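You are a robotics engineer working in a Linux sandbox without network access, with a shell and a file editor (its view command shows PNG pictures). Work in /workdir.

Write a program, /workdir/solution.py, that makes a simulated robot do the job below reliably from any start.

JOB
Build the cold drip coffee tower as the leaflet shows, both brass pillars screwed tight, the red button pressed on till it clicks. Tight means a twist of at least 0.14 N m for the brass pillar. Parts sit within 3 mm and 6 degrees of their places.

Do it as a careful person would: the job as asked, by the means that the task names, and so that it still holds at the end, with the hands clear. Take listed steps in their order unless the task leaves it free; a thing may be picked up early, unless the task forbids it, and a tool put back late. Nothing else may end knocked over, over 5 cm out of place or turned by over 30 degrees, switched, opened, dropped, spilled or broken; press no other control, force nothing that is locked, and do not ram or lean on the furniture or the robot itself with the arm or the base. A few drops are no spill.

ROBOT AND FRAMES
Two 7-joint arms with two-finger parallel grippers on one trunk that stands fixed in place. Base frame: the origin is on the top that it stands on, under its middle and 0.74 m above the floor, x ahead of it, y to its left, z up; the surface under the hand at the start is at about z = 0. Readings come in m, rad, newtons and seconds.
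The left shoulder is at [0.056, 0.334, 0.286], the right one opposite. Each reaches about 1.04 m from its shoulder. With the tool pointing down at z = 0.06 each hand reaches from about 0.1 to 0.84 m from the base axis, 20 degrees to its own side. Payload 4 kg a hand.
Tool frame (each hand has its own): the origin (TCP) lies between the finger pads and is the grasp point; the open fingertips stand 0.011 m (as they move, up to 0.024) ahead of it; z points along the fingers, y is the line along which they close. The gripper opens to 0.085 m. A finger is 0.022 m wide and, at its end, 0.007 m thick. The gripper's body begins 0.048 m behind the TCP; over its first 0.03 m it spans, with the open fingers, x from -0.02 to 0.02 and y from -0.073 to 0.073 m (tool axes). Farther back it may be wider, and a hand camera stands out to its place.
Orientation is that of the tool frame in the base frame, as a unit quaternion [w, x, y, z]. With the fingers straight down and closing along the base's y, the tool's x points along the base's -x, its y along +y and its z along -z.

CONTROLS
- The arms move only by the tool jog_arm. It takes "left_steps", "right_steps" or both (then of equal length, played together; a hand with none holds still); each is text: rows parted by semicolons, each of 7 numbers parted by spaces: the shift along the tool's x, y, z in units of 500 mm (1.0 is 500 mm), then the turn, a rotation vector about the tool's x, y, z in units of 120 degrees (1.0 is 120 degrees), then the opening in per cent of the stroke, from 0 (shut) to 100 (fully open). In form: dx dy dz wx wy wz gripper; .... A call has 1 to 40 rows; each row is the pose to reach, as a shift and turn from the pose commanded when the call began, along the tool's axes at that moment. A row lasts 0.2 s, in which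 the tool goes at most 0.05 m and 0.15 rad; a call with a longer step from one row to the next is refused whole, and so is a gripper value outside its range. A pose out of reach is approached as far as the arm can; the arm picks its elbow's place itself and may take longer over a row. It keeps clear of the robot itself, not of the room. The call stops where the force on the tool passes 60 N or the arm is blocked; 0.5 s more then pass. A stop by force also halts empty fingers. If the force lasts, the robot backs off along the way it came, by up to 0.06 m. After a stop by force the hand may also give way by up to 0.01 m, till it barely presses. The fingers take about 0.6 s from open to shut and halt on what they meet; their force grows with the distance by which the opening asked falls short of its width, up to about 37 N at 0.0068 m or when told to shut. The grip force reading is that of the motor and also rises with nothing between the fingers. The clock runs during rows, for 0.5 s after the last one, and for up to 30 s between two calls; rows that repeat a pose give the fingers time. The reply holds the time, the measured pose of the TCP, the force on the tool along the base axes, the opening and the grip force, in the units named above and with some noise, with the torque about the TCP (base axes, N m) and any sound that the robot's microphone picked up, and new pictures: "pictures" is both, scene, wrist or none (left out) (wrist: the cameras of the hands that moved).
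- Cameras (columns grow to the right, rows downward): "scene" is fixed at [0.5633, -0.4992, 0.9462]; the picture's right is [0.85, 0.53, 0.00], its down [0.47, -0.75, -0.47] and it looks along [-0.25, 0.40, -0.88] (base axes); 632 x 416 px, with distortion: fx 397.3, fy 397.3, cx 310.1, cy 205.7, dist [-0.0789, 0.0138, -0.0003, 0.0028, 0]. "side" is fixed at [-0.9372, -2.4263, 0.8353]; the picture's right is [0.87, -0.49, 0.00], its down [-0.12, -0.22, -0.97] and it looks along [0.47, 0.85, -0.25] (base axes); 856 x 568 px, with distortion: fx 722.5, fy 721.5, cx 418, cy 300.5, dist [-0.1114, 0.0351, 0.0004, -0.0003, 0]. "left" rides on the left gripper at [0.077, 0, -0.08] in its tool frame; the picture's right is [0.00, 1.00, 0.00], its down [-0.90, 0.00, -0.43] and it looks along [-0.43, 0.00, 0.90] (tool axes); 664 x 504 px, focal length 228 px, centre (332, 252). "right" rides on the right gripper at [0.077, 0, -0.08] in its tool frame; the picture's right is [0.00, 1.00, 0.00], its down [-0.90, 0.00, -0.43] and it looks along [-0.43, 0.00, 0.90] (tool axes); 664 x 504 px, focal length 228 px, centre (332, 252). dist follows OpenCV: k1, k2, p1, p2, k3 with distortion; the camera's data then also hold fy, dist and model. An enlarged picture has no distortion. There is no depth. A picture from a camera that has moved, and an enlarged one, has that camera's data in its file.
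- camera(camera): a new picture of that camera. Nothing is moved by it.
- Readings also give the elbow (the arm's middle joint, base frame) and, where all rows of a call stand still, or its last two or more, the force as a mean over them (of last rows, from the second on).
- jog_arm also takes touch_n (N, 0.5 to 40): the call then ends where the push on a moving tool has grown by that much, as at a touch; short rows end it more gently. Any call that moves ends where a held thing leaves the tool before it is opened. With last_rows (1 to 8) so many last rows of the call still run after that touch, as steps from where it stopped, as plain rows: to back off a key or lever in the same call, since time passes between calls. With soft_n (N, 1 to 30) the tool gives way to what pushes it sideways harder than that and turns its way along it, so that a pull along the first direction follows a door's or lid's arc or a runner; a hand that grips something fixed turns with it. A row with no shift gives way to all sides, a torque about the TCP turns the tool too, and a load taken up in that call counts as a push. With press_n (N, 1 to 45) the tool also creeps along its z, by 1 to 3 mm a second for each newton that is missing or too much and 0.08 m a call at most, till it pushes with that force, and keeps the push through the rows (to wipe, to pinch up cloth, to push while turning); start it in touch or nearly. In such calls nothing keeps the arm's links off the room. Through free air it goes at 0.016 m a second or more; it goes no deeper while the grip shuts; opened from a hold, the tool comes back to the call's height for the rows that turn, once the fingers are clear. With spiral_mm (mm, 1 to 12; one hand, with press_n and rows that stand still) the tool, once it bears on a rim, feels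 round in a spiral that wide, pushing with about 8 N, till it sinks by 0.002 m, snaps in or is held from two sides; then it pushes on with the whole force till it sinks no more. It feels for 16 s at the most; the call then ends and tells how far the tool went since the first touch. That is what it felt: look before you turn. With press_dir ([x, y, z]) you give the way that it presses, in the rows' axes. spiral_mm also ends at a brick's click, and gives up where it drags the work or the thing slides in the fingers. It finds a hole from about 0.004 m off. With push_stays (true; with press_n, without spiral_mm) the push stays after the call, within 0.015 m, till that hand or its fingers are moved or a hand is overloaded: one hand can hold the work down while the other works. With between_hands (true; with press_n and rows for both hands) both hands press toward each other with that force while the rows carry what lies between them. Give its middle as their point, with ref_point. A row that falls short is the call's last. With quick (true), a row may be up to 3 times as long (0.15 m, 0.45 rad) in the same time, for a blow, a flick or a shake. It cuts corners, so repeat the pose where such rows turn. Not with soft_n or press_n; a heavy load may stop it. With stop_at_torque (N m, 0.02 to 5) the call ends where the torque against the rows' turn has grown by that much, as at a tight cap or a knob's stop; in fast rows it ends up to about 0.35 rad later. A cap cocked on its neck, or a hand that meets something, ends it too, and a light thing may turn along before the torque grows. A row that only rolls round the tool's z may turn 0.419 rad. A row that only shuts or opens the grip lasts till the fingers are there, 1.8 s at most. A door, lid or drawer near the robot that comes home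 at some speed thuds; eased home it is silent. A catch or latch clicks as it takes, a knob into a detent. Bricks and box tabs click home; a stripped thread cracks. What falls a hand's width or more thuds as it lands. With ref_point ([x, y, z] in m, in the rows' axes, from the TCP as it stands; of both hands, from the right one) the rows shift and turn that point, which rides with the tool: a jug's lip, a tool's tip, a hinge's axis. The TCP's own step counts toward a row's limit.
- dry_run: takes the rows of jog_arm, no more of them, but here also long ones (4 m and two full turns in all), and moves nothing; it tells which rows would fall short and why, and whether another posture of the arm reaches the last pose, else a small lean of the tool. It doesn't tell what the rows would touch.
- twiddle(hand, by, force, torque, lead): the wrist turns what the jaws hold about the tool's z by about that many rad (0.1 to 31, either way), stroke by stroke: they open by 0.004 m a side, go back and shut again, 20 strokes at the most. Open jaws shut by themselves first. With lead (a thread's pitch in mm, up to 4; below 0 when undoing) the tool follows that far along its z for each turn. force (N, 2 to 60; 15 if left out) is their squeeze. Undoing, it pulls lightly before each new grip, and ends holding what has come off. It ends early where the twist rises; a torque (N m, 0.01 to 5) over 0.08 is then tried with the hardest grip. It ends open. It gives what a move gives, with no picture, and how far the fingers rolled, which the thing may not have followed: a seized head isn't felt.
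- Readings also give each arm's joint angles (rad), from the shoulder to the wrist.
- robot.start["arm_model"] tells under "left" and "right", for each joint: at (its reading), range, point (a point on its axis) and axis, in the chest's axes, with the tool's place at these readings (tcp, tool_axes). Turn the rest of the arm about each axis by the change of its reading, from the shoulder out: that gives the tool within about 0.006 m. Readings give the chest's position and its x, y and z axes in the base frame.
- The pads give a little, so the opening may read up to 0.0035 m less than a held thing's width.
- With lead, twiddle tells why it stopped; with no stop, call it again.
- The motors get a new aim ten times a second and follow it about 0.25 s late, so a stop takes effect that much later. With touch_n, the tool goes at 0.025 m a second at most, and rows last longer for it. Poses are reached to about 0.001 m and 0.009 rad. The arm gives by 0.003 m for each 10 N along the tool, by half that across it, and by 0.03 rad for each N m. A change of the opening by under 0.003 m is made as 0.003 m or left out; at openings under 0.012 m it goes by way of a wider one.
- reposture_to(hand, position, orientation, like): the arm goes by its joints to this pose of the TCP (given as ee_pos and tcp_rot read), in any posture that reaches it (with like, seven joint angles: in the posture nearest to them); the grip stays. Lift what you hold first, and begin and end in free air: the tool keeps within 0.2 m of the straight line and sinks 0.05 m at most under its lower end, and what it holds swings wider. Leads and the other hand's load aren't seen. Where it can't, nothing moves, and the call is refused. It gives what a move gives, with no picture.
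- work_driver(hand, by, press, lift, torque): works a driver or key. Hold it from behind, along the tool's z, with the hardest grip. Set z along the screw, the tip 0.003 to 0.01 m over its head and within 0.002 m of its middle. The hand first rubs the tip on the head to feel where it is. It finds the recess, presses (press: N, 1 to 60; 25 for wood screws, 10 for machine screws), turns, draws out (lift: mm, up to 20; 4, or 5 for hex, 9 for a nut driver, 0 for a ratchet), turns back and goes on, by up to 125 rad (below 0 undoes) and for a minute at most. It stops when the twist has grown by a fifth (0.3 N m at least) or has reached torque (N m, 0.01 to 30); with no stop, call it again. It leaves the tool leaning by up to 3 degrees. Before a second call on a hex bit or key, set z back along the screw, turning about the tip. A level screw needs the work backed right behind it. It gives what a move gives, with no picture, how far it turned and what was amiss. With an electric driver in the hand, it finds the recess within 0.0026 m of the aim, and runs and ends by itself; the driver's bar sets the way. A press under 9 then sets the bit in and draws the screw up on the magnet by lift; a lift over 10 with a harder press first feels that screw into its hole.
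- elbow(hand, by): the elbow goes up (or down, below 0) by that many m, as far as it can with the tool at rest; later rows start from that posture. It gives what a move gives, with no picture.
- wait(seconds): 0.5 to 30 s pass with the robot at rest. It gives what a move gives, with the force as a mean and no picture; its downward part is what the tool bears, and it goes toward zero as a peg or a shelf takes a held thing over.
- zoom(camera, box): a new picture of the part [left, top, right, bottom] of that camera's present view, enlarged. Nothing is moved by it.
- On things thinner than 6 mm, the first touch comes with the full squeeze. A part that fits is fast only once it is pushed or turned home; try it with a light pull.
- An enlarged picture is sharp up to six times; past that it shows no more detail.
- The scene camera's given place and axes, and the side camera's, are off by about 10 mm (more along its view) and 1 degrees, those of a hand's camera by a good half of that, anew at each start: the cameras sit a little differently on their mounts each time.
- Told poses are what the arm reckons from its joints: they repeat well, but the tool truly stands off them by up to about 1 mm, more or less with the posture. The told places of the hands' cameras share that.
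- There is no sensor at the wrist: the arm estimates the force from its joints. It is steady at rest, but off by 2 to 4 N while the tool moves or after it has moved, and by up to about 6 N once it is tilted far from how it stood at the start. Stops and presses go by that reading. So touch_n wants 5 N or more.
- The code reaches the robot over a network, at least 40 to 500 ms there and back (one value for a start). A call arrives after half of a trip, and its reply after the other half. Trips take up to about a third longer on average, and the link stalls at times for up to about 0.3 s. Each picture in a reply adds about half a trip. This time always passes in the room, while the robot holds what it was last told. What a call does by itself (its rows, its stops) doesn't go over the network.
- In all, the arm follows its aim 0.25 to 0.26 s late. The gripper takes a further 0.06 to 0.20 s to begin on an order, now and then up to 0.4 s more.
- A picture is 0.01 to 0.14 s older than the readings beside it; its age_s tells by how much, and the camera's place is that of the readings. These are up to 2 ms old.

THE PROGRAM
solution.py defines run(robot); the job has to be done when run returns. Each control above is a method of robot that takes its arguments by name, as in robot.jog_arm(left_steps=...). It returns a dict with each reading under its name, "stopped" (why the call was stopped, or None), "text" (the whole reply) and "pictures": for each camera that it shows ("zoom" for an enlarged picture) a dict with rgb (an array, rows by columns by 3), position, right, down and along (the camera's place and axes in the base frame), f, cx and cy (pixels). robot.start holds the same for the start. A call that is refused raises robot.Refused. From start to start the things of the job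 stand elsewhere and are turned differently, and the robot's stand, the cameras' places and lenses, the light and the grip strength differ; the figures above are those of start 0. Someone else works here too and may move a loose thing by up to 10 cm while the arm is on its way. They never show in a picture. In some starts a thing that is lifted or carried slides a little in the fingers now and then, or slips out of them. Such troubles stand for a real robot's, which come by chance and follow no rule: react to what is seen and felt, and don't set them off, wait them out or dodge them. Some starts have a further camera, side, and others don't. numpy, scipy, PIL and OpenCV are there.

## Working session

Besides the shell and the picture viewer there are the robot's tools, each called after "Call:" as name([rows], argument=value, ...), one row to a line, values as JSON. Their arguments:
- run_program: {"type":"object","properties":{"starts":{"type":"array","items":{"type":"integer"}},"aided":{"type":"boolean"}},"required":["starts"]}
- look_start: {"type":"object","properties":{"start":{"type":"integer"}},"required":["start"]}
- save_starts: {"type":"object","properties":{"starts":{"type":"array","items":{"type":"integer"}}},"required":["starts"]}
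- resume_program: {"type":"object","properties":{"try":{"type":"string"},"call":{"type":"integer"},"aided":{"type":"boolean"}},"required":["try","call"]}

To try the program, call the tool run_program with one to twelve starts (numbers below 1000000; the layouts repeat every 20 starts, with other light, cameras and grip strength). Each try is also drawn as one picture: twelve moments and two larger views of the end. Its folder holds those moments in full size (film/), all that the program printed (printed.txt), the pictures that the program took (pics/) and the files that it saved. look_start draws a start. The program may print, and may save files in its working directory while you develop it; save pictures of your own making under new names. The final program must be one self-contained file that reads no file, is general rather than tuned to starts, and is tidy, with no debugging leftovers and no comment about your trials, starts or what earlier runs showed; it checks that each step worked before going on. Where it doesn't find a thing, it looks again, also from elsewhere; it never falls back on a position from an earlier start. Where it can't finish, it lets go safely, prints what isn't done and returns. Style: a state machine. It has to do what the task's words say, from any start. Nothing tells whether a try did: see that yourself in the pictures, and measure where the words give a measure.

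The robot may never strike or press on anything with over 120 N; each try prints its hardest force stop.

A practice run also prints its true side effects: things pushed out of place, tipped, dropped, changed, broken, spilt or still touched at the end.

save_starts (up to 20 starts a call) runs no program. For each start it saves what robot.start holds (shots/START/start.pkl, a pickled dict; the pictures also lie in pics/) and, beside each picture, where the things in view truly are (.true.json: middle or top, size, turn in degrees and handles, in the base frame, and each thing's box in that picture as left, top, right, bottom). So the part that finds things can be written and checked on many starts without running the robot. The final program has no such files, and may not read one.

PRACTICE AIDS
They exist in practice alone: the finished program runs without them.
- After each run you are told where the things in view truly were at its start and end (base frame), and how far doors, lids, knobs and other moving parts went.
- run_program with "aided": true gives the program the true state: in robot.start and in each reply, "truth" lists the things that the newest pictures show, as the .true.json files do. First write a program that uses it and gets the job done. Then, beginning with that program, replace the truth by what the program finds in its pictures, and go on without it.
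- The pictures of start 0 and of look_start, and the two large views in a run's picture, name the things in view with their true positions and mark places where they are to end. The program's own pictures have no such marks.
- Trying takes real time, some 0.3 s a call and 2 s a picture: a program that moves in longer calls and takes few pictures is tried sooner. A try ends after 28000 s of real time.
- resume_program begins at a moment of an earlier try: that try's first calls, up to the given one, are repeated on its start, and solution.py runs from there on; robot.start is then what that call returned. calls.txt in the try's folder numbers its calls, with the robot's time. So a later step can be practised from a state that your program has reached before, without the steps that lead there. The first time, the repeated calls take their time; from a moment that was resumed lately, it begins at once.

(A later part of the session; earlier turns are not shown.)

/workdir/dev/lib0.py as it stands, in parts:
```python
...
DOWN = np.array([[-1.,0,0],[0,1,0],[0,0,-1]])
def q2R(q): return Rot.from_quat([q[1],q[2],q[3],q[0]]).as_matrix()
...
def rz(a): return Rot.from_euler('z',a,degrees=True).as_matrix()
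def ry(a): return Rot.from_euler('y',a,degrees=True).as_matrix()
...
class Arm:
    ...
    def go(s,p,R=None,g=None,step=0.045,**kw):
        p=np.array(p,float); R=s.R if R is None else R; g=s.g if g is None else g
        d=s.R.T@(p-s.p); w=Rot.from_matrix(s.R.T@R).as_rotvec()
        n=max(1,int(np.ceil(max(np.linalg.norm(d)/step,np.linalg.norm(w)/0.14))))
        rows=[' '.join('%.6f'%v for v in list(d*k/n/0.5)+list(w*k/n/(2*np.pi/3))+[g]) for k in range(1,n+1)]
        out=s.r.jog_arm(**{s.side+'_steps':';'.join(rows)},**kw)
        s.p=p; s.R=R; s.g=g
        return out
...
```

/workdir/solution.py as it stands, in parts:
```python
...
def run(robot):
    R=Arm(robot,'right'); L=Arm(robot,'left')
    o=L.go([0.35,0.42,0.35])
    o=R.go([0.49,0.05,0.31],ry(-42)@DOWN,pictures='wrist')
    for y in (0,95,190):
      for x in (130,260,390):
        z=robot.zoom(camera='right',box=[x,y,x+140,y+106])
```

View /workdir/dev/leaflet.png

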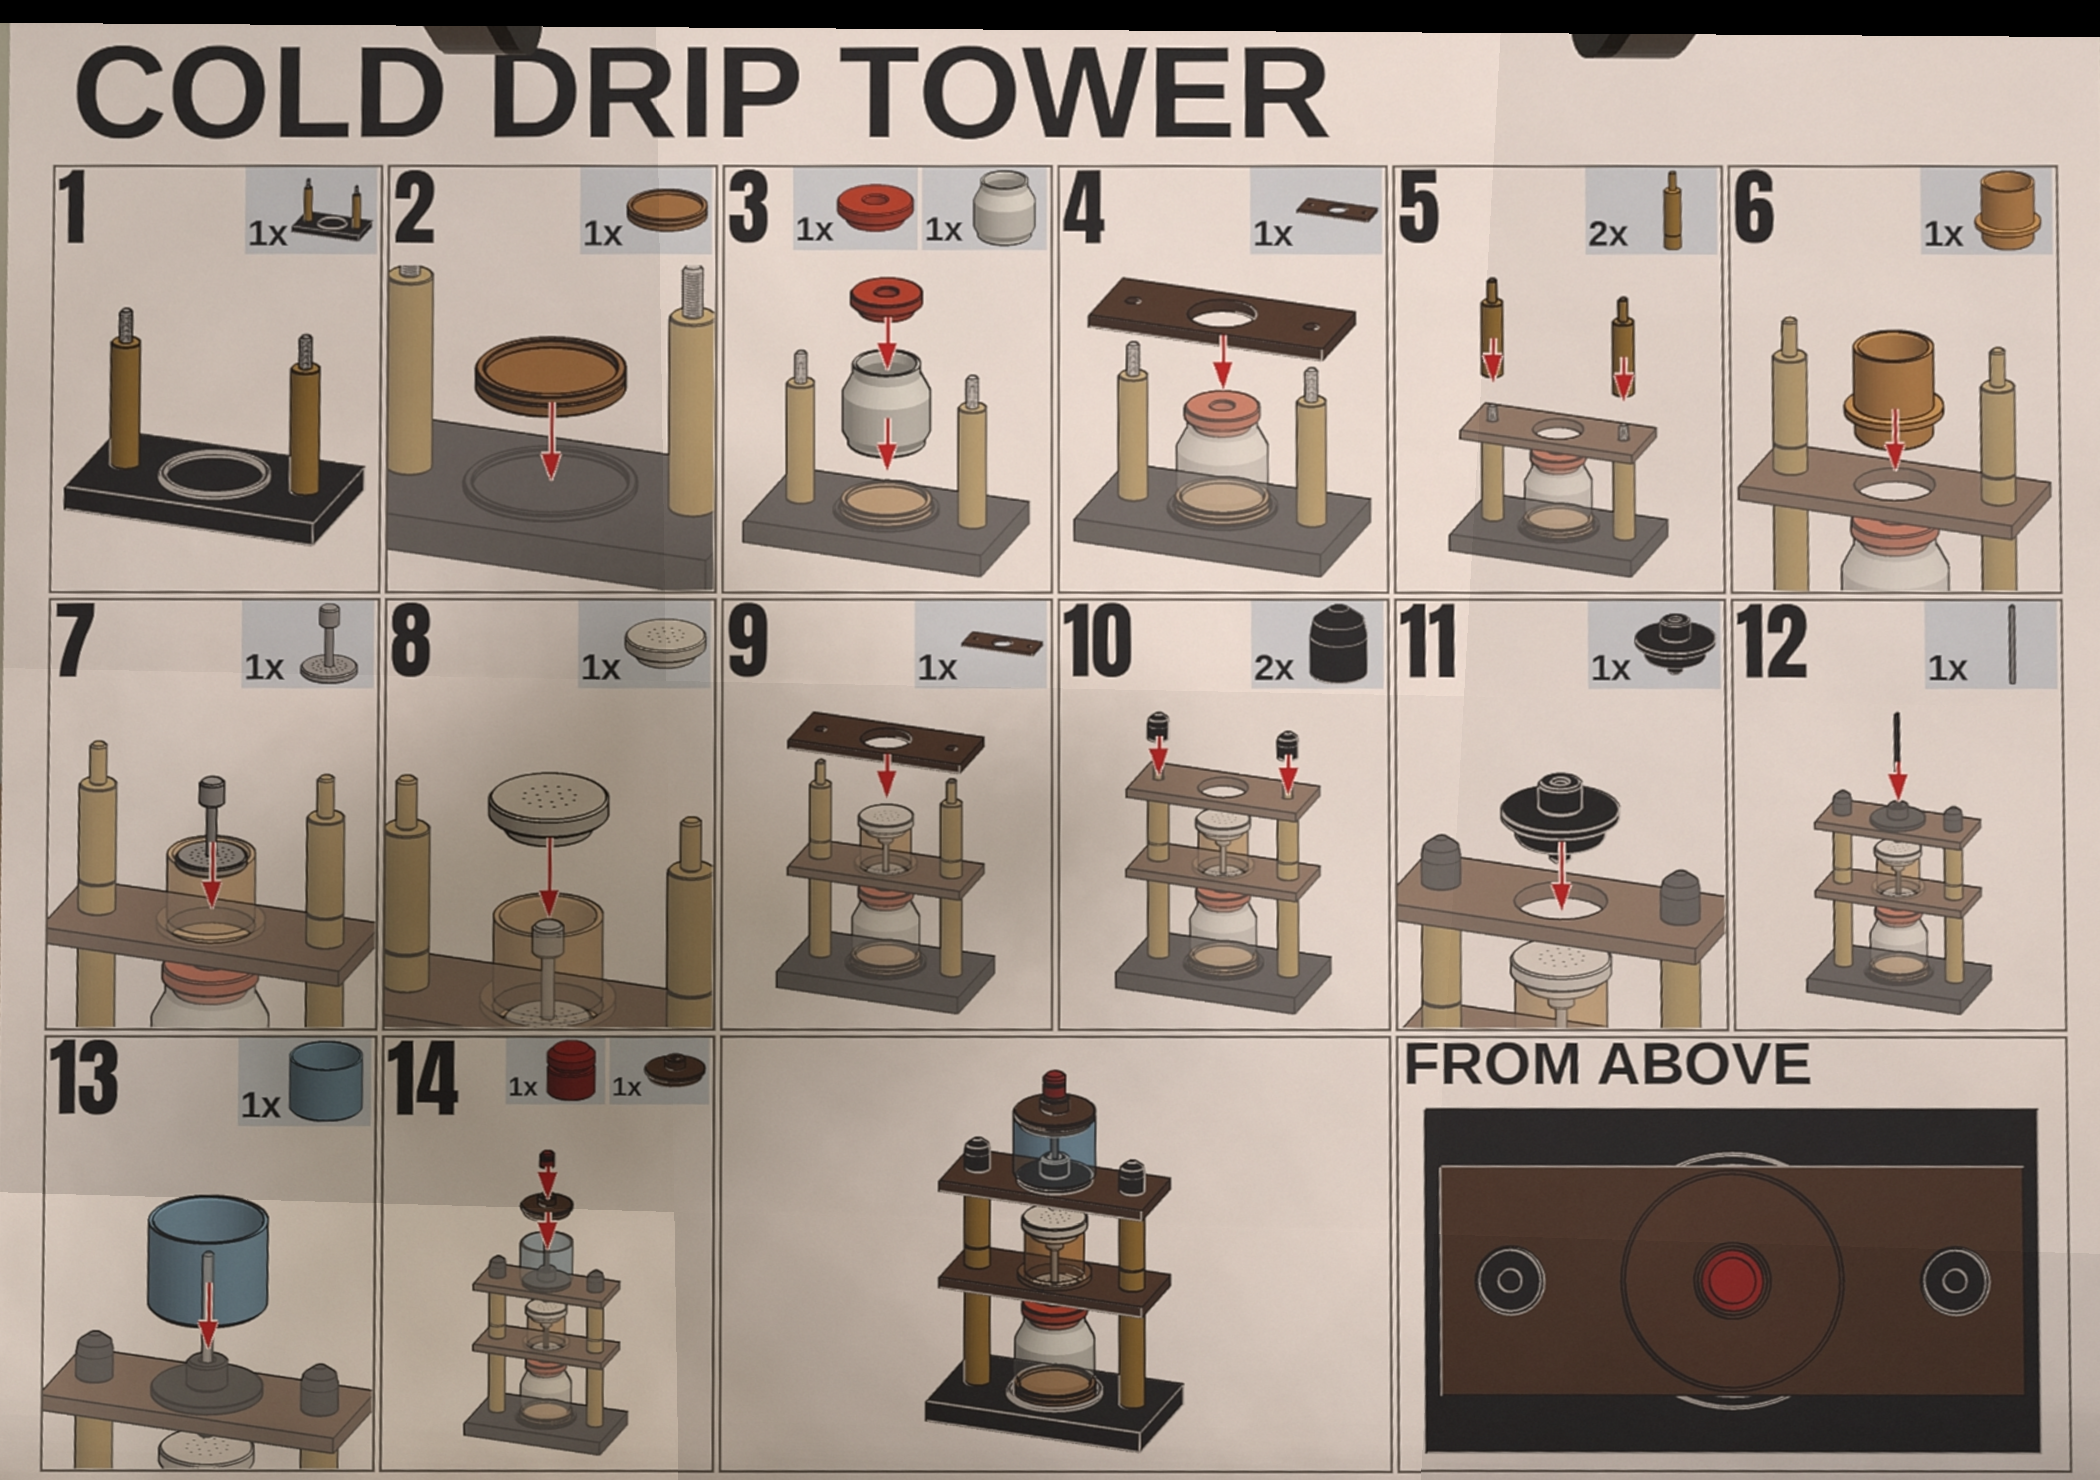

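```bash
cd /workdir; cat > dev/lay.py <<'EOF'
import json,glob,pickle,cv2,numpy as np
for s in range(20):
    seen={}
    for f in glob.glob(f'shots/{s}/pics/*.true.json'):
        for t in json.load(open(f))['things']:
            seen[(t['name'],tuple(t['centre']))]=t
    st=pickle.load(open(f'shots/{s}/start.pkl','rb'))
    if s<3:
        print('start',s,list(st['pictures']),st['left_ee_pos'],st['right_ee_pos'],st['chest position'])
        for k in sorted(seen): t=seen[k]; print('  ',t['name'],t['centre'],t['size'],t['yaw'],t['tilt'],t['foot_top_z'])
    else:
        print('start',s,list(st['pictures']),st['left_ee_pos'],st['right_ee_pos'],len(seen),[ (t['centre'],t['yaw']) for t in seen.values() if 'base' in t['name']], st['pictures']['right']['f'], st['pictures']['right']['rgb'].shape)
ims=[]
for s in range(20):
    st=pickle.load(open(f'shots/{s}/start.pkl','rb'))
    im=st['pictures']['scene']['rgb'][:,:,::-1].copy(); im=cv2.resize(im,(632,416)); cv2.putText(im,str(s),(5,25),0,1,(0,255,255),2); ims.append(im)
for k in range(2):
    a=ims[k*10:k*10+10]+[ims[0]*0]*2
    cv2.imwrite(f'dev/scenes{k}.png',np.vstack([np.hstack(a[i*3:i*3+3]) for i in range(4)]))
EOF
python3 dev/lay.py
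```

```text
start 0 ['scene', 'right', 'left', 'side'] [0.3982, 0.2303, 0.3218] [0.3658, -0.0878, 0.3449] [-0.0, -0.0002, 0.2857]
   amber coffee chamber [0.2, -0.205, 0.026] [0.052, 0.052, 0.052] 171.0 0 [0.0, 0.052]
   blue water tank [0.21, -0.325, 0.023] [0.058, 0.058, 0.046] -58.0 0 [0.0, 0.046]
   brass pillar [0.45, 0.244, 0.051] [0.018, 0.018, 0.087] -93.0 0 [0.008, 0.095]
   carafe collar [0.322, -0.285, 0.015] [0.046, 0.046, 0.014] -98.0 0 [0.008, 0.022]
   cork coaster [0.288, 0.214, 0.021] [0.058, 0.058, 0.009] -93.0 0 [0.016, 0.025]
   drip spreader [0.452, -0.006, 0.007] [0.046, 0.046, 0.014] -125.0 0 [0.0, 0.014]
   drip tower base [0.299, 0.06, 0.061] [0.16, 0.09, 0.121] -89.0 0 [0.0, 0.121]
   drip valve seat [0.563, -0.327, 0.02] [0.054, 0.054, 0.04] 154.0 0 [0.0, 0.04]
   glass carafe [0.324, -0.148, 0.036] [0.056, 0.056, 0.056] 165.0 0 [0.008, 0.064]
   pillar finial [0.383, 0.263, 0.019] [0.018, 0.018, 0.023] 13.0 0 [0.008, 0.031]
   pillar finial [0.389, 0.095, 0.011] [0.018, 0.018, 0.023] 179.0 0 [0.0, 0.023]
   stem filter [0.401, -0.239, 0.03] [0.034, 0.034, 0.044] -169.0 0 [0.008, 0.052]
   tank lid [0.163, -0.103, 0.01] [0.058, 0.058, 0.02] 24.0 0 [0.0, 0.021]
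   valve rod [0.415, -0.337, 0.05] [0.005, 0.005, 0.085] -90.0 0 [0.008, 0.093]
   walnut deck [0.363, 0.37, 0.02] [0.152, 0.06, 0.008] -93.0 0 [0.016, 0.024]
   walnut deck [0.452, 0.364, 0.02] [0.152, 0.06, 0.008] -93.0 0 [0.016, 0.024]
start 1 ['scene', 'right', 'left', 'side'] [0.4101, 0.2072, 0.3194] [0.4335, -0.1527, 0.3284] [-0.0001, -0.0001, 0.2859]
   amber coffee chamber [0.023, -0.111, 0.026] [0.052, 0.052, 0.052] -158.0 0 [0.0, 0.052]
   blue water tank [0.093, -0.428, 0.023] [0.058, 0.058, 0.046] 116.0 0 [0.0, 0.046]
   brass pillar [0.347, 0.202, 0.051] [0.018, 0.018, 0.087] -93.0 0 [0.008, 0.095]
   carafe collar [0.359, -0.161, 0.015] [0.046, 0.046, 0.014] 116.0 0 [0.008, 0.022]
   cork coaster [0.185, 0.171, 0.021] [0.058, 0.058, 0.009] -93.0 0 [0.016, 0.025]
   drip spreader [0.456, -0.286, 0.007] [0.046, 0.046, 0.014] 88.0 0 [0.0, 0.014]
   drip tower base [0.234, 0.001, 0.061] [0.16, 0.09, 0.121] -59.0 0 [0.0, 0.121]
   drip valve seat [0.348, -0.319, 0.028] [0.054, 0.054, 0.04] -159.0 0 [0.008, 0.048]
   glass carafe [0.366, -0.406, 0.036] [0.056, 0.056, 0.056] 98.0 0 [0.008, 0.064]
   pillar finial [0.296, 0.214, 0.019] [0.018, 0.018, 0.023] -124.0 0 [0.008, 0.031]
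   pillar finial [0.347, -0.064, 0.011] [0.018, 0.018, 0.023] -91.0 0 [0.0, 0.023]
   stem filter [0.284, -0.24, 0.03] [0.034, 0.034, 0.044] 29.0 0 [0.008, 0.052]
   tank lid [0.157, -0.331, 0.016] [0.058, 0.058, 0.02] 65.0 13 [-0.003, 0.034]
   valve rod [0.315, -0.387, 0.05] [0.005, 0.005, 0.085] -90.0 0 [0.008, 0.093]
   walnut deck [0.259, 0.327, 0.02] [0.152, 0.06, 0.008] -93.0 0 [0.016, 0.024]
   walnut deck [0.349, 0.322, 0.02] [0.152, 0.06, 0.008] -93.0 0 [0.016, 0.024]
start 2 ['scene', 'right', 'left', 'side'] [0.4889, 0.3921, 0.3317] [0.3671, -0.0838, 0.3577] [-0.0, 0.0001, 0.2859]
   amber coffee chamber [0.346, -0.012, 0.026] [0.052, 0.052, 0.052] 117.0 0 [0.0, 0.052]
   blue water tank [0.119, -0.22, 0.023] [0.058, 0.058, 0.046] -158.0 0 [0.0, 0.046]
   brass pillar [0.34, 0.253, 0.051] [0.018, 0.018, 0.087] -89.0 0 [0.008, 0.095]
   carafe collar [0.513, -0.304, 0.007] [0.046, 0.046, 0.014] -132.0 0 [0.0, 0.014]
   cork coaster [0.181, 0.209, 0.021] [0.058, 0.058, 0.009] -89.0 0 [0.016, 0.025]
   drip spreader [0.363, -0.162, 0.015] [0.046, 0.046, 0.014] 104.0 0 [0.008, 0.022]
   drip tower base [0.189, 0.051, 0.061] [0.16, 0.09, 0.121] 2.0 0 [0.0, 0.121]
   drip valve seat [0.259, -0.279, 0.028] [0.054, 0.054, 0.04] 144.0 0 [0.008, 0.048]
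   glass carafe [0.083, -0.099, 0.028] [0.056, 0.056, 0.056] -94.0 0 [0.0, 0.056]
   pillar finial [0.183, 0.384, 0.019] [0.018, 0.018, 0.023] 156.0 0 [0.008, 0.031]
   pillar finial [0.265, 0.251, 0.019] [0.018, 0.018, 0.023] -89.0 0 [0.008, 0.031]
   stem filter [0.295, -0.187, 0.03] [0.034, 0.034, 0.044] -90.0 0 [0.008, 0.052]
   tank lid [0.375, -0.381, 0.015] [0.058, 0.058, 0.02] 101.0 11 [-0.002, 0.031]
   valve rod [0.315, -0.337, 0.05] [0.005, 0.005, 0.085] -90.0 0 [0.008, 0.093]
   walnut deck [0.242, 0.37, 0.02] [0.152, 0.06, 0.008] -89.0 0 [0.016, 0.024]
   walnut deck [0.332, 0.372, 0.02] [0.152, 0.06, 0.008] -89.0 0 [0.016, 0.024]
start 3 ['scene', 'right', 'left', 'side'] [0.4764, 0.2612, 0.2529] [0.4414, -0.1278, 0.3303] 16 [([0.29, 0.065, 0.061], -31.0)] 227.5 (504, 664, 3)
start 4 ['scene', 'right', 'left', 'side'] [0.4081, 0.2109, 0.3299] [0.4327, -0.1553, 0.3295] 16 [([0.208, 0.102, 0.061], 20.0)] 227.5 (504, 664, 3)
start 5 ['scene', 'right', 'left', 'side'] [0.4772, 0.2601, 0.2709] [0.4285, -0.1675, 0.2613] 16 [([0.29, 0.088, 0.061], -15.0)] 227.5 (504, 664, 3)
start 6 ['scene', 'right', 'left', 'side'] [0.5098, 0.3504, 0.303] [0.4467, -0.11, 0.2581] 16 [([0.282, 0.109, 0.061], -24.0)] 227.5 (504, 664, 3)
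start 7 ['scene', 'right', 'left', 'side'] [0.5294, 0.3007, 0.2708] [0.4897, -0.2364, 0.2512] 16 [([0.317, 0.058, 0.061], -96.0)] 227.5 (504, 664, 3)
start 8 ['scene', 'right', 'left', 'side'] [0.517, 0.1667, 0.252] [0.4946, -0.225, 0.2831] 16 [([0.238, 0.03, 0.061], 4.0)] 227.5 (504, 664, 3)
start 9 ['scene', 'right', 'left', 'side'] [0.4257, 0.175, 0.3141] [0.427, -0.1716, 0.293] 16 [([0.324, 0.043, 0.061], -6.0)] 227.5 (504, 664, 3)
start 10 ['scene', 'right', 'left', 'side'] [0.4647, 0.2814, 0.3191] [0.4409, -0.131, 0.2925] 16 [([0.234, 0.025, 0.061], 155.0)] 227.5 (504, 664, 3)
start 11 ['scene', 'right', 'left', 'side'] [0.5004, 0.213, 0.2863] [0.437, -0.1455, 0.2824] 16 [([0.282, 0.089, 0.061], -172.0)] 227.5 (504, 664, 3)
start 12 ['scene', 'right', 'left', 'side'] [0.4413, 0.1292, 0.282] [0.487, -0.242, 0.2748] 16 [([0.321, 0.039, 0.061], -104.0)] 227.5 (504, 664, 3)
start 13 ['scene', 'right', 'left', 'side'] [0.3758, 0.2657, 0.3123] [0.3757, -0.0205, 0.2894] 16 [([0.236, 0.11, 0.061], -86.0)] 227.5 (504, 664, 3)
start 14 ['scene', 'right', 'left', 'side'] [0.4376, 0.1414, 0.3461] [0.4227, -0.1821, 0.3416] 16 [([0.277, 0.096, 0.061], -170.0)] 227.5 (504, 664, 3)
start 15 ['scene', 'right', 'left', 'side'] [0.4571, 0.4294, 0.258] [0.376, -0.0184, 0.2586] 16 [([0.32, 0.106, 0.061], -95.0)] 227.5 (504, 664, 3)
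start 16 ['scene', 'right', 'left', 'side'] [0.4203, 0.186, 0.3198] [0.4362, -0.145, 0.2522] 16 [([0.296, 0.064, 0.061], 90.0)] 227.5 (504, 664, 3)
start 17 ['scene', 'right', 'left', 'side'] [0.4173, 0.193, 0.3008] [0.5014, -0.2087, 0.2726] 16 [([0.275, 0.06, 0.061], 122.0)] 227.5 (504, 664, 3)
start 18 ['scene', 'right', 'left', 'side'] [0.3805, 0.2592, 0.3456] [0.4529, -0.0813, 0.2839] 16 [([0.3, 0.061, 0.061], -47.0)] 227.5 (504, 664, 3)
start 19 ['scene', 'right', 'left', 'side'] [0.4253, 0.1748, 0.2778] [0.4134, -0.2014, 0.3298] 16 [([0.279, 0.048, 0.061], -97.0)] 227.5 (504, 664, 3)
```

View /workdir/dev/scenes0.png

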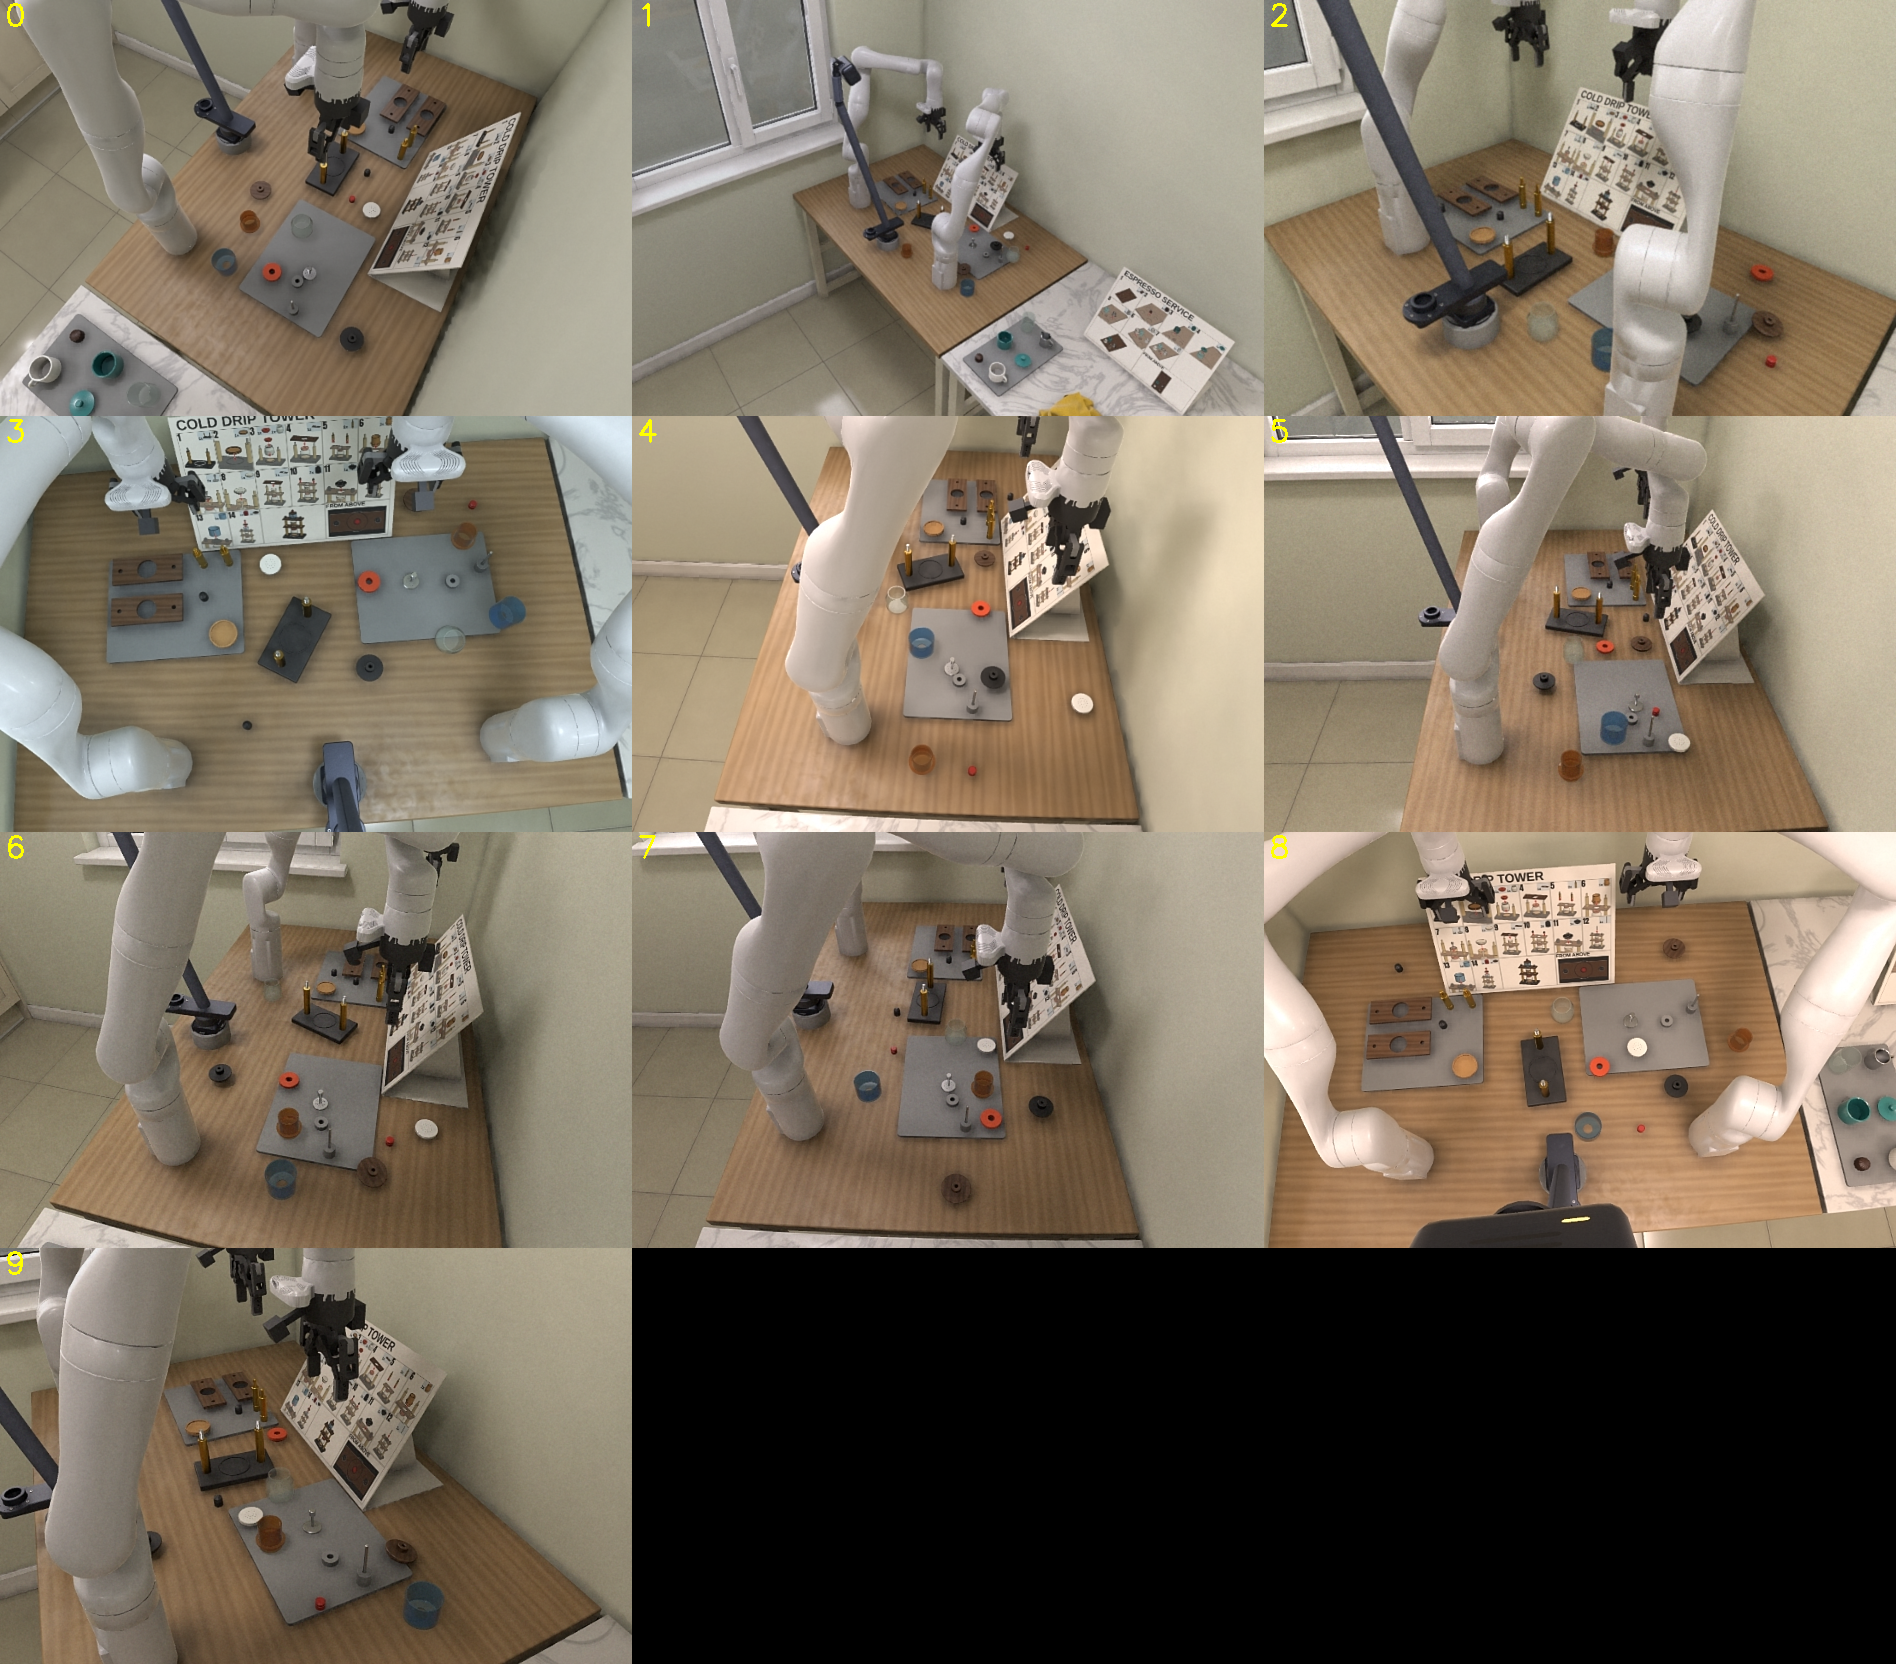

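```bash
cd /workdir; cat > dev/lay2.py <<'EOF'
import json,glob,pickle,cv2,numpy as np,collections
by=collections.defaultdict(list)
ims=[]
for s in range(20):
    seen={}
    for f in glob.glob(f'shots/{s}/pics/*.true.json'):
        for t in json.load(open(f))['things']:
            seen[(t['name'],tuple(t['centre']))]=t
    im=np.full((330,480,3),255,np.uint8)
    P=lambda x,y:(int(240-y*380),int(290-x*380))
    for y in (.33,-.33): cv2.circle(im,P(.06,y),int(.047*380),(150,150,150),-1)
    cv2.circle(im,P(0,0),3,(0,0,0),-1)
    for t in seen.values():
        by[t['name']].append((s,t))
        c=t['centre']
        if t['size'][0]>.1:
            a=np.radians(t['yaw']);u=np.array([np.cos(a),np.sin(a)])*t['size'][0]/2;v=np.array([-np.sin(a),np.cos(a)])*t['size'][1]/2
            cv2.polylines(im,[np.array([P(*(c[:2]+i*u+j*v)) for i,j in((1,1),(1,-1),(-1,-1),(-1,1))])],True,(0,0,0))
        else:
            cv2.circle(im,P(c[0],c[1]),int(t['size'][0]*190)+1,(0,0,255) if t['tilt'] else (0,100,0),1)
            cv2.putText(im,t['name'].split()[-1][:4],P(c[0],c[1]),0,.35,(200,0,0))
    cv2.putText(im,str(s),(5,25),0,1,(0,0,0),2); cv2.rectangle(im,(0,0),(479,329),(0,0,0)); ims.append(im)
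cv2.imwrite('dev/lay.png',np.vstack([np.hstack(ims[i*4:i*4+4]) for i in range(5)]))
for n,l in by.items():
    c=np.array([t['centre'] for s,t in l])
    print(n,len(l),'x',c[:,0].min(),c[:,0].max(),'y',c[:,1].min(),c[:,1].max(),'z',sorted(set(c[:,2].tolist())),'tilt',[(s,t['tilt']) for s,t in l if t['tilt']], set(tuple(t['size']) for s,t in l))
EOF
python3 dev/lay2.py
```

```text
drip tower base 20 x 0.189 0.324 y 0.001 0.11 z [0.061] tilt [] {(0.16, 0.09, 0.121)}
cork coaster 20 x 0.181 0.31 y 0.171 0.272 z [0.021] tilt [] {(0.058, 0.058, 0.009)}
glass carafe 20 x 0.072 0.642 y -0.406 0.205 z [0.028, 0.033, 0.034, 0.036] tilt [(3, 17), (5, 15)] {(0.056, 0.056, 0.056)}
carafe collar 20 x 0.171 0.56 y -0.461 0.129 z [0.007, 0.013, 0.015] tilt [(13, 25)] {(0.046, 0.046, 0.014)}
walnut deck 40 x 0.242 0.465 y 0.322 0.426 z [0.02] tilt [] {(0.152, 0.06, 0.008)}
pillar finial 40 x 0.123 0.68 y -0.085 0.435 z [0.011, 0.019] tilt [] {(0.018, 0.018, 0.023)}
amber coffee chamber 20 x 0.023 0.479 y -0.436 0.027 z [0.026, 0.034] tilt [] {(0.052, 0.052, 0.052)}
stem filter 20 x 0.27 0.419 y -0.24 -0.137 z [0.03] tilt [] {(0.034, 0.034, 0.044)}
drip spreader 20 x 0.146 0.62 y -0.503 0.106 z [0.007, 0.015] tilt [] {(0.046, 0.046, 0.014)}
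drip valve seat 20 x 0.082 0.581 y -0.386 0.043 z [0.02, 0.028] tilt [] {(0.054, 0.054, 0.04)}
valve rod 20 x 0.315 0.415 y -0.387 -0.287 z [0.05] tilt [] {(0.005, 0.005, 0.085)}
blue water tank 20 x 0.093 0.574 y -0.48 -0.062 z [0.023, 0.028, 0.029, 0.031] tilt [(3, 14), (12, 14), (13, 11)] {(0.058, 0.058, 0.046)}
tank lid 20 x 0.157 0.612 y -0.47 0.161 z [0.01, 0.015, 0.016, 0.017, 0.018] tilt [(1, 13), (2, 11), (6, 11), (9, 17), (10, 11), (19, 11)] {(0.058, 0.058, 0.02)}
brass pillar 20 x 0.34 0.47 y 0.202 0.3 z [0.051] tilt [] {(0.018, 0.018, 0.087)}
```

View /workdir/dev/lay.png

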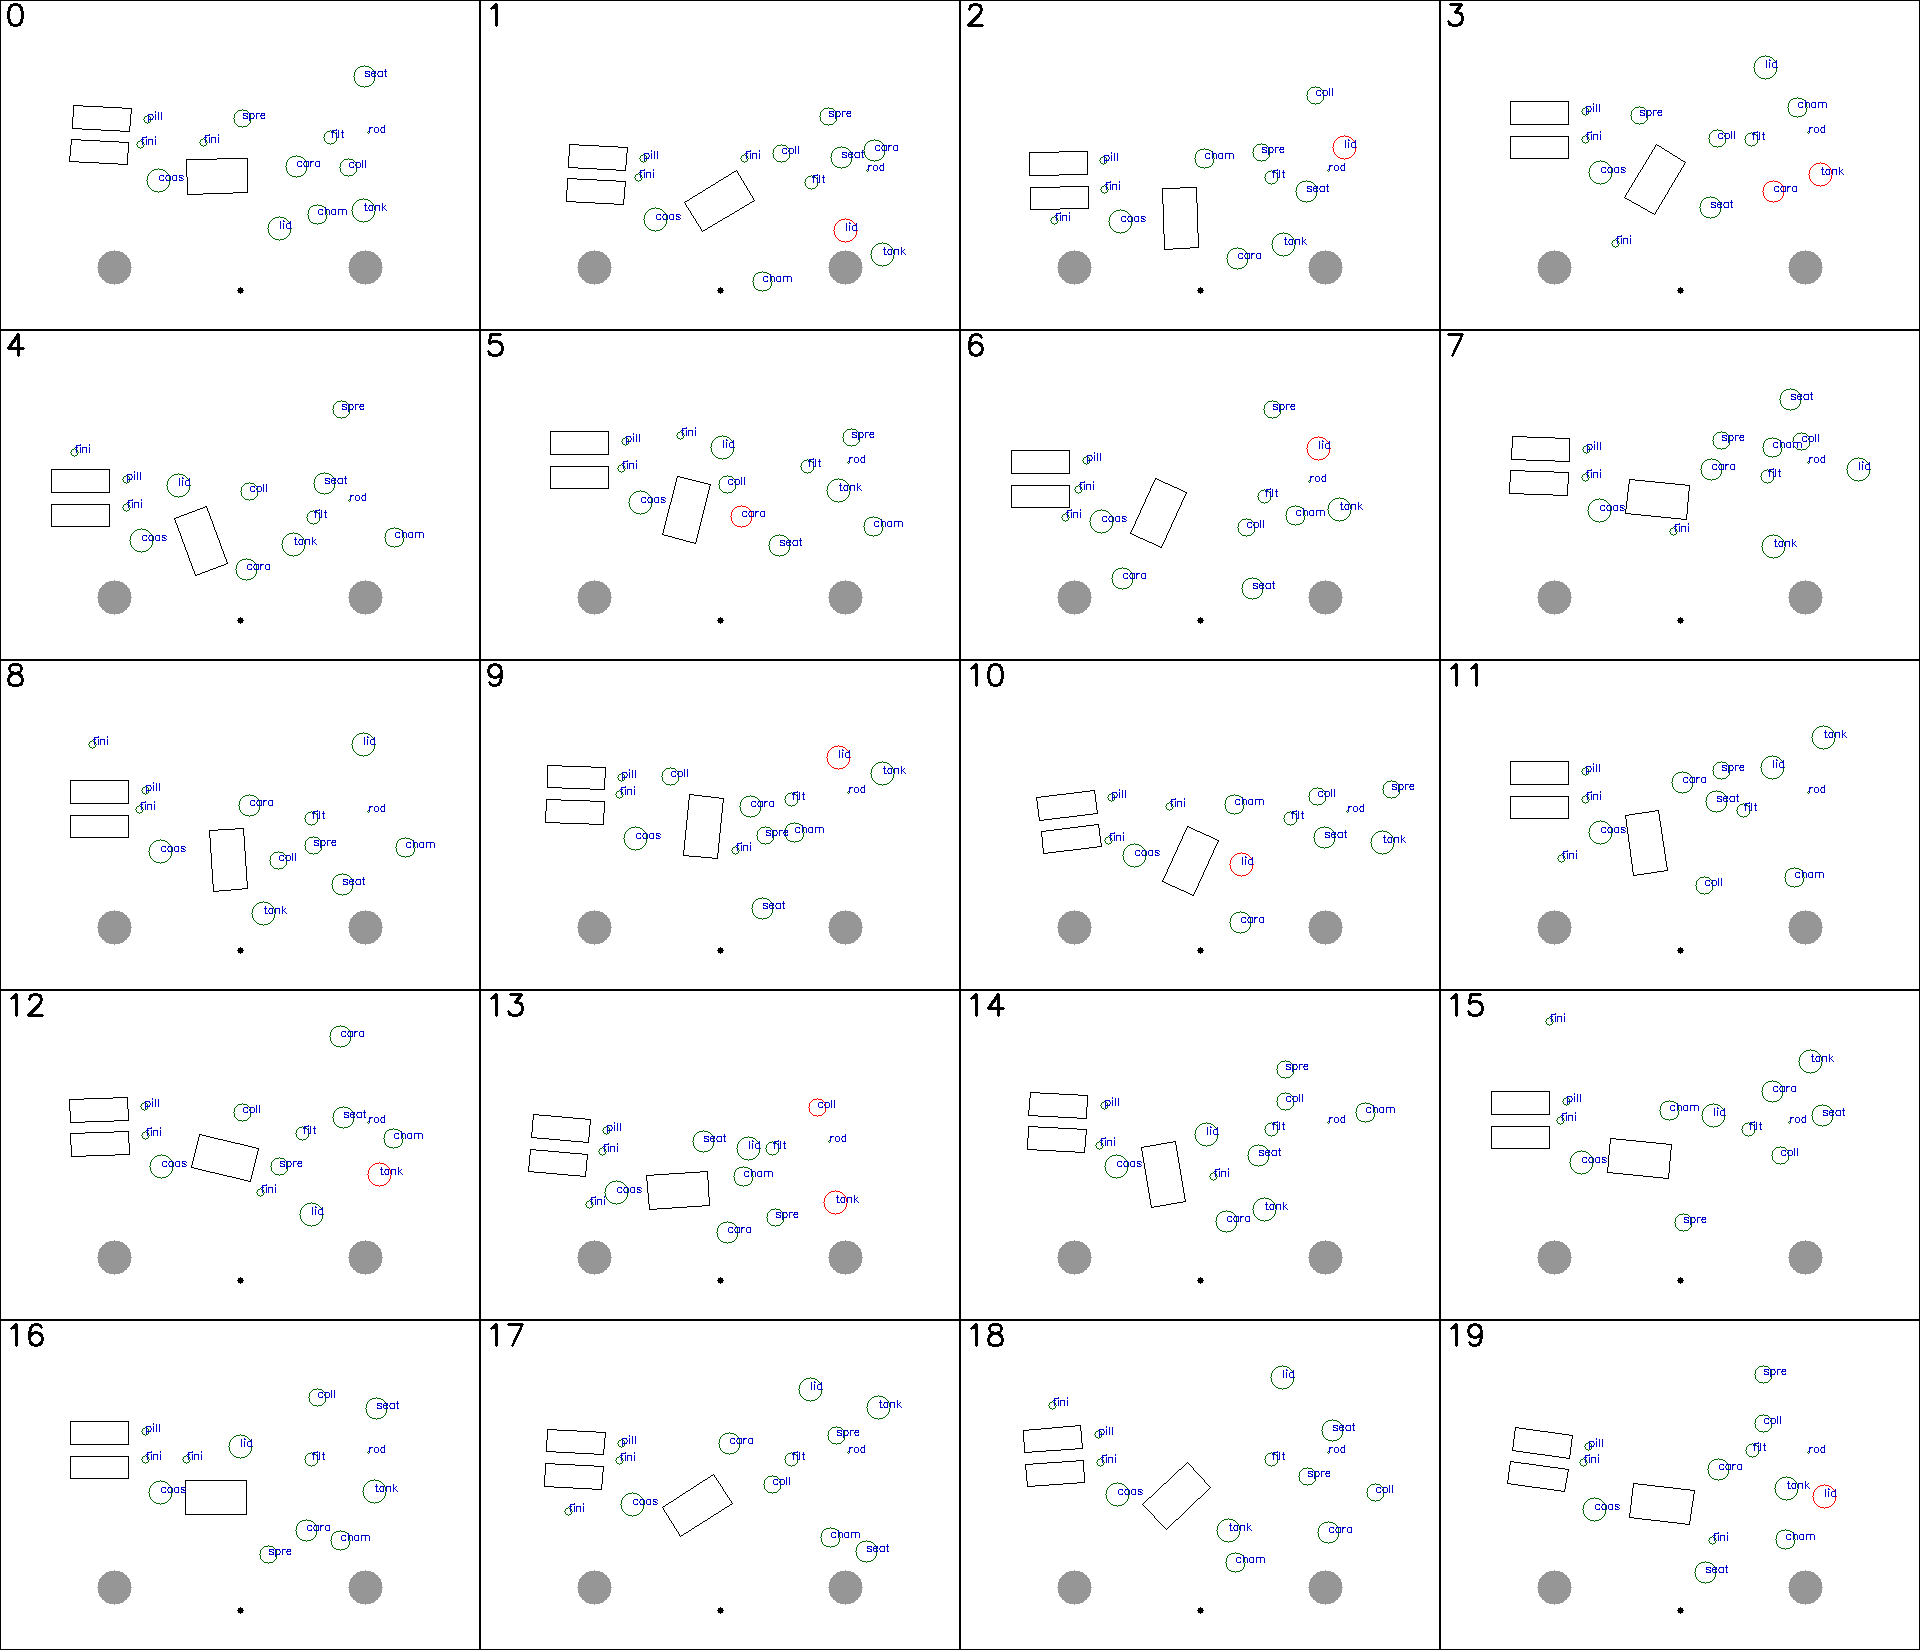

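```bash
cd /workdir
cat >> dev/lib0.py <<'EOF'
def proj(pic,P):
    d=np.asarray(P,float)-pic['position']; z=d@pic['along']
    return np.array([pic['cx']+pic['f']*(d@pic['right'])/z, pic['cy']+pic['f']*(d@pic['down'])/z])
def campose(p,R):
    return dict(position=p+R@np.array([.077,0,-.08]),right=R@np.array([0,1.,0]),down=R@np.array([-.9026,0,-.4305]),along=R@np.array([-.4305,0,.9026]),f=227.5,cx=332,cy=252)
def zoomat(robot,arm,P,k=4):
    u,v=proj(campose(arm.p,arm.R),P); w=664/k/2; h=504/k/2
    u=np.clip(u,w,664-w); v=np.clip(v,h,504-h)
    return robot.zoom(camera=arm.side,box=[float(u-w),float(v-h),float(u+w),float(v+h)])
EOF
cat dev/lib0.py > solution.py; cat >> solution.py <<'EOF'
import time
def run(robot):
    R=Arm(robot,'right'); L=Arm(robot,'left')
    t0=time.time()
    for A,c in ((R,np.array([.36,-.26,.2])),(L,np.array([.34,.3,.2]))):
        s=1 if A is R else -1
        for d,yaw,tilt in (([0,0,0],0,0),([.07,0,0],0,0),([0,-.08*s,-.04],0,0),([0,0,0],60*s,0),([0,0,0],120*s,0),([0,0,0],180*s*.99,0),([0,0,0],90*s,-20),([0,0,0],0,20),([0,0,0],-60*s,0),([0,0,.05],0,0)):
            o=A.go(c+d,rz(yaw)@ry(tilt)@DOWN,pictures='wrist')
            print(A.side,np.round(1000*(np.array(o[A.side+'_ee_pos'])-A.p),1),np.round(Rot.from_matrix(q2R(o[A.side+'_tcp_rot'])@A.R.T).as_rotvec(),4),o['stopped'],o[A.side+'_joint angles'],round(time.time()-t0,1),o['time'])
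    print(o.keys())
    for d in ([.0005,0,0],[.0005,0,0],[.0005,0,0],[0,.0005,0],[0,.0005,0],[0,.0005,0],[0,0,0],[0,0,0],[0,0,-.0005],[0,0,-.0005],[-.002,0,0],[0,0,0]):
        o=L.go(L.p+d); print(d,np.round(1000*(np.array(o['left_ee_pos'])-L.p),1),o['left_wrist_force'],round(time.time()-t0,1))
    for i in range(3):
        o=robot.wait(seconds=1); print(np.round(1000*(np.array(o['left_ee_pos'])-L.p),1),o['left_wrist_force'])
    print(o['text'])
    o=robot.dry_run(right_steps='0.5 -0.3 0.4 0 0 0 100'); print(o['text']); print(o.keys())
    o=R.go(R.p,g=0); print(o['text']); robot.zoom(camera='right',box=[222,240,442,407])
    o=R.go(R.p,g=100); robot.zoom(camera='right',box=[166,250,498,502])
EOF
```

```text
(no output)
```

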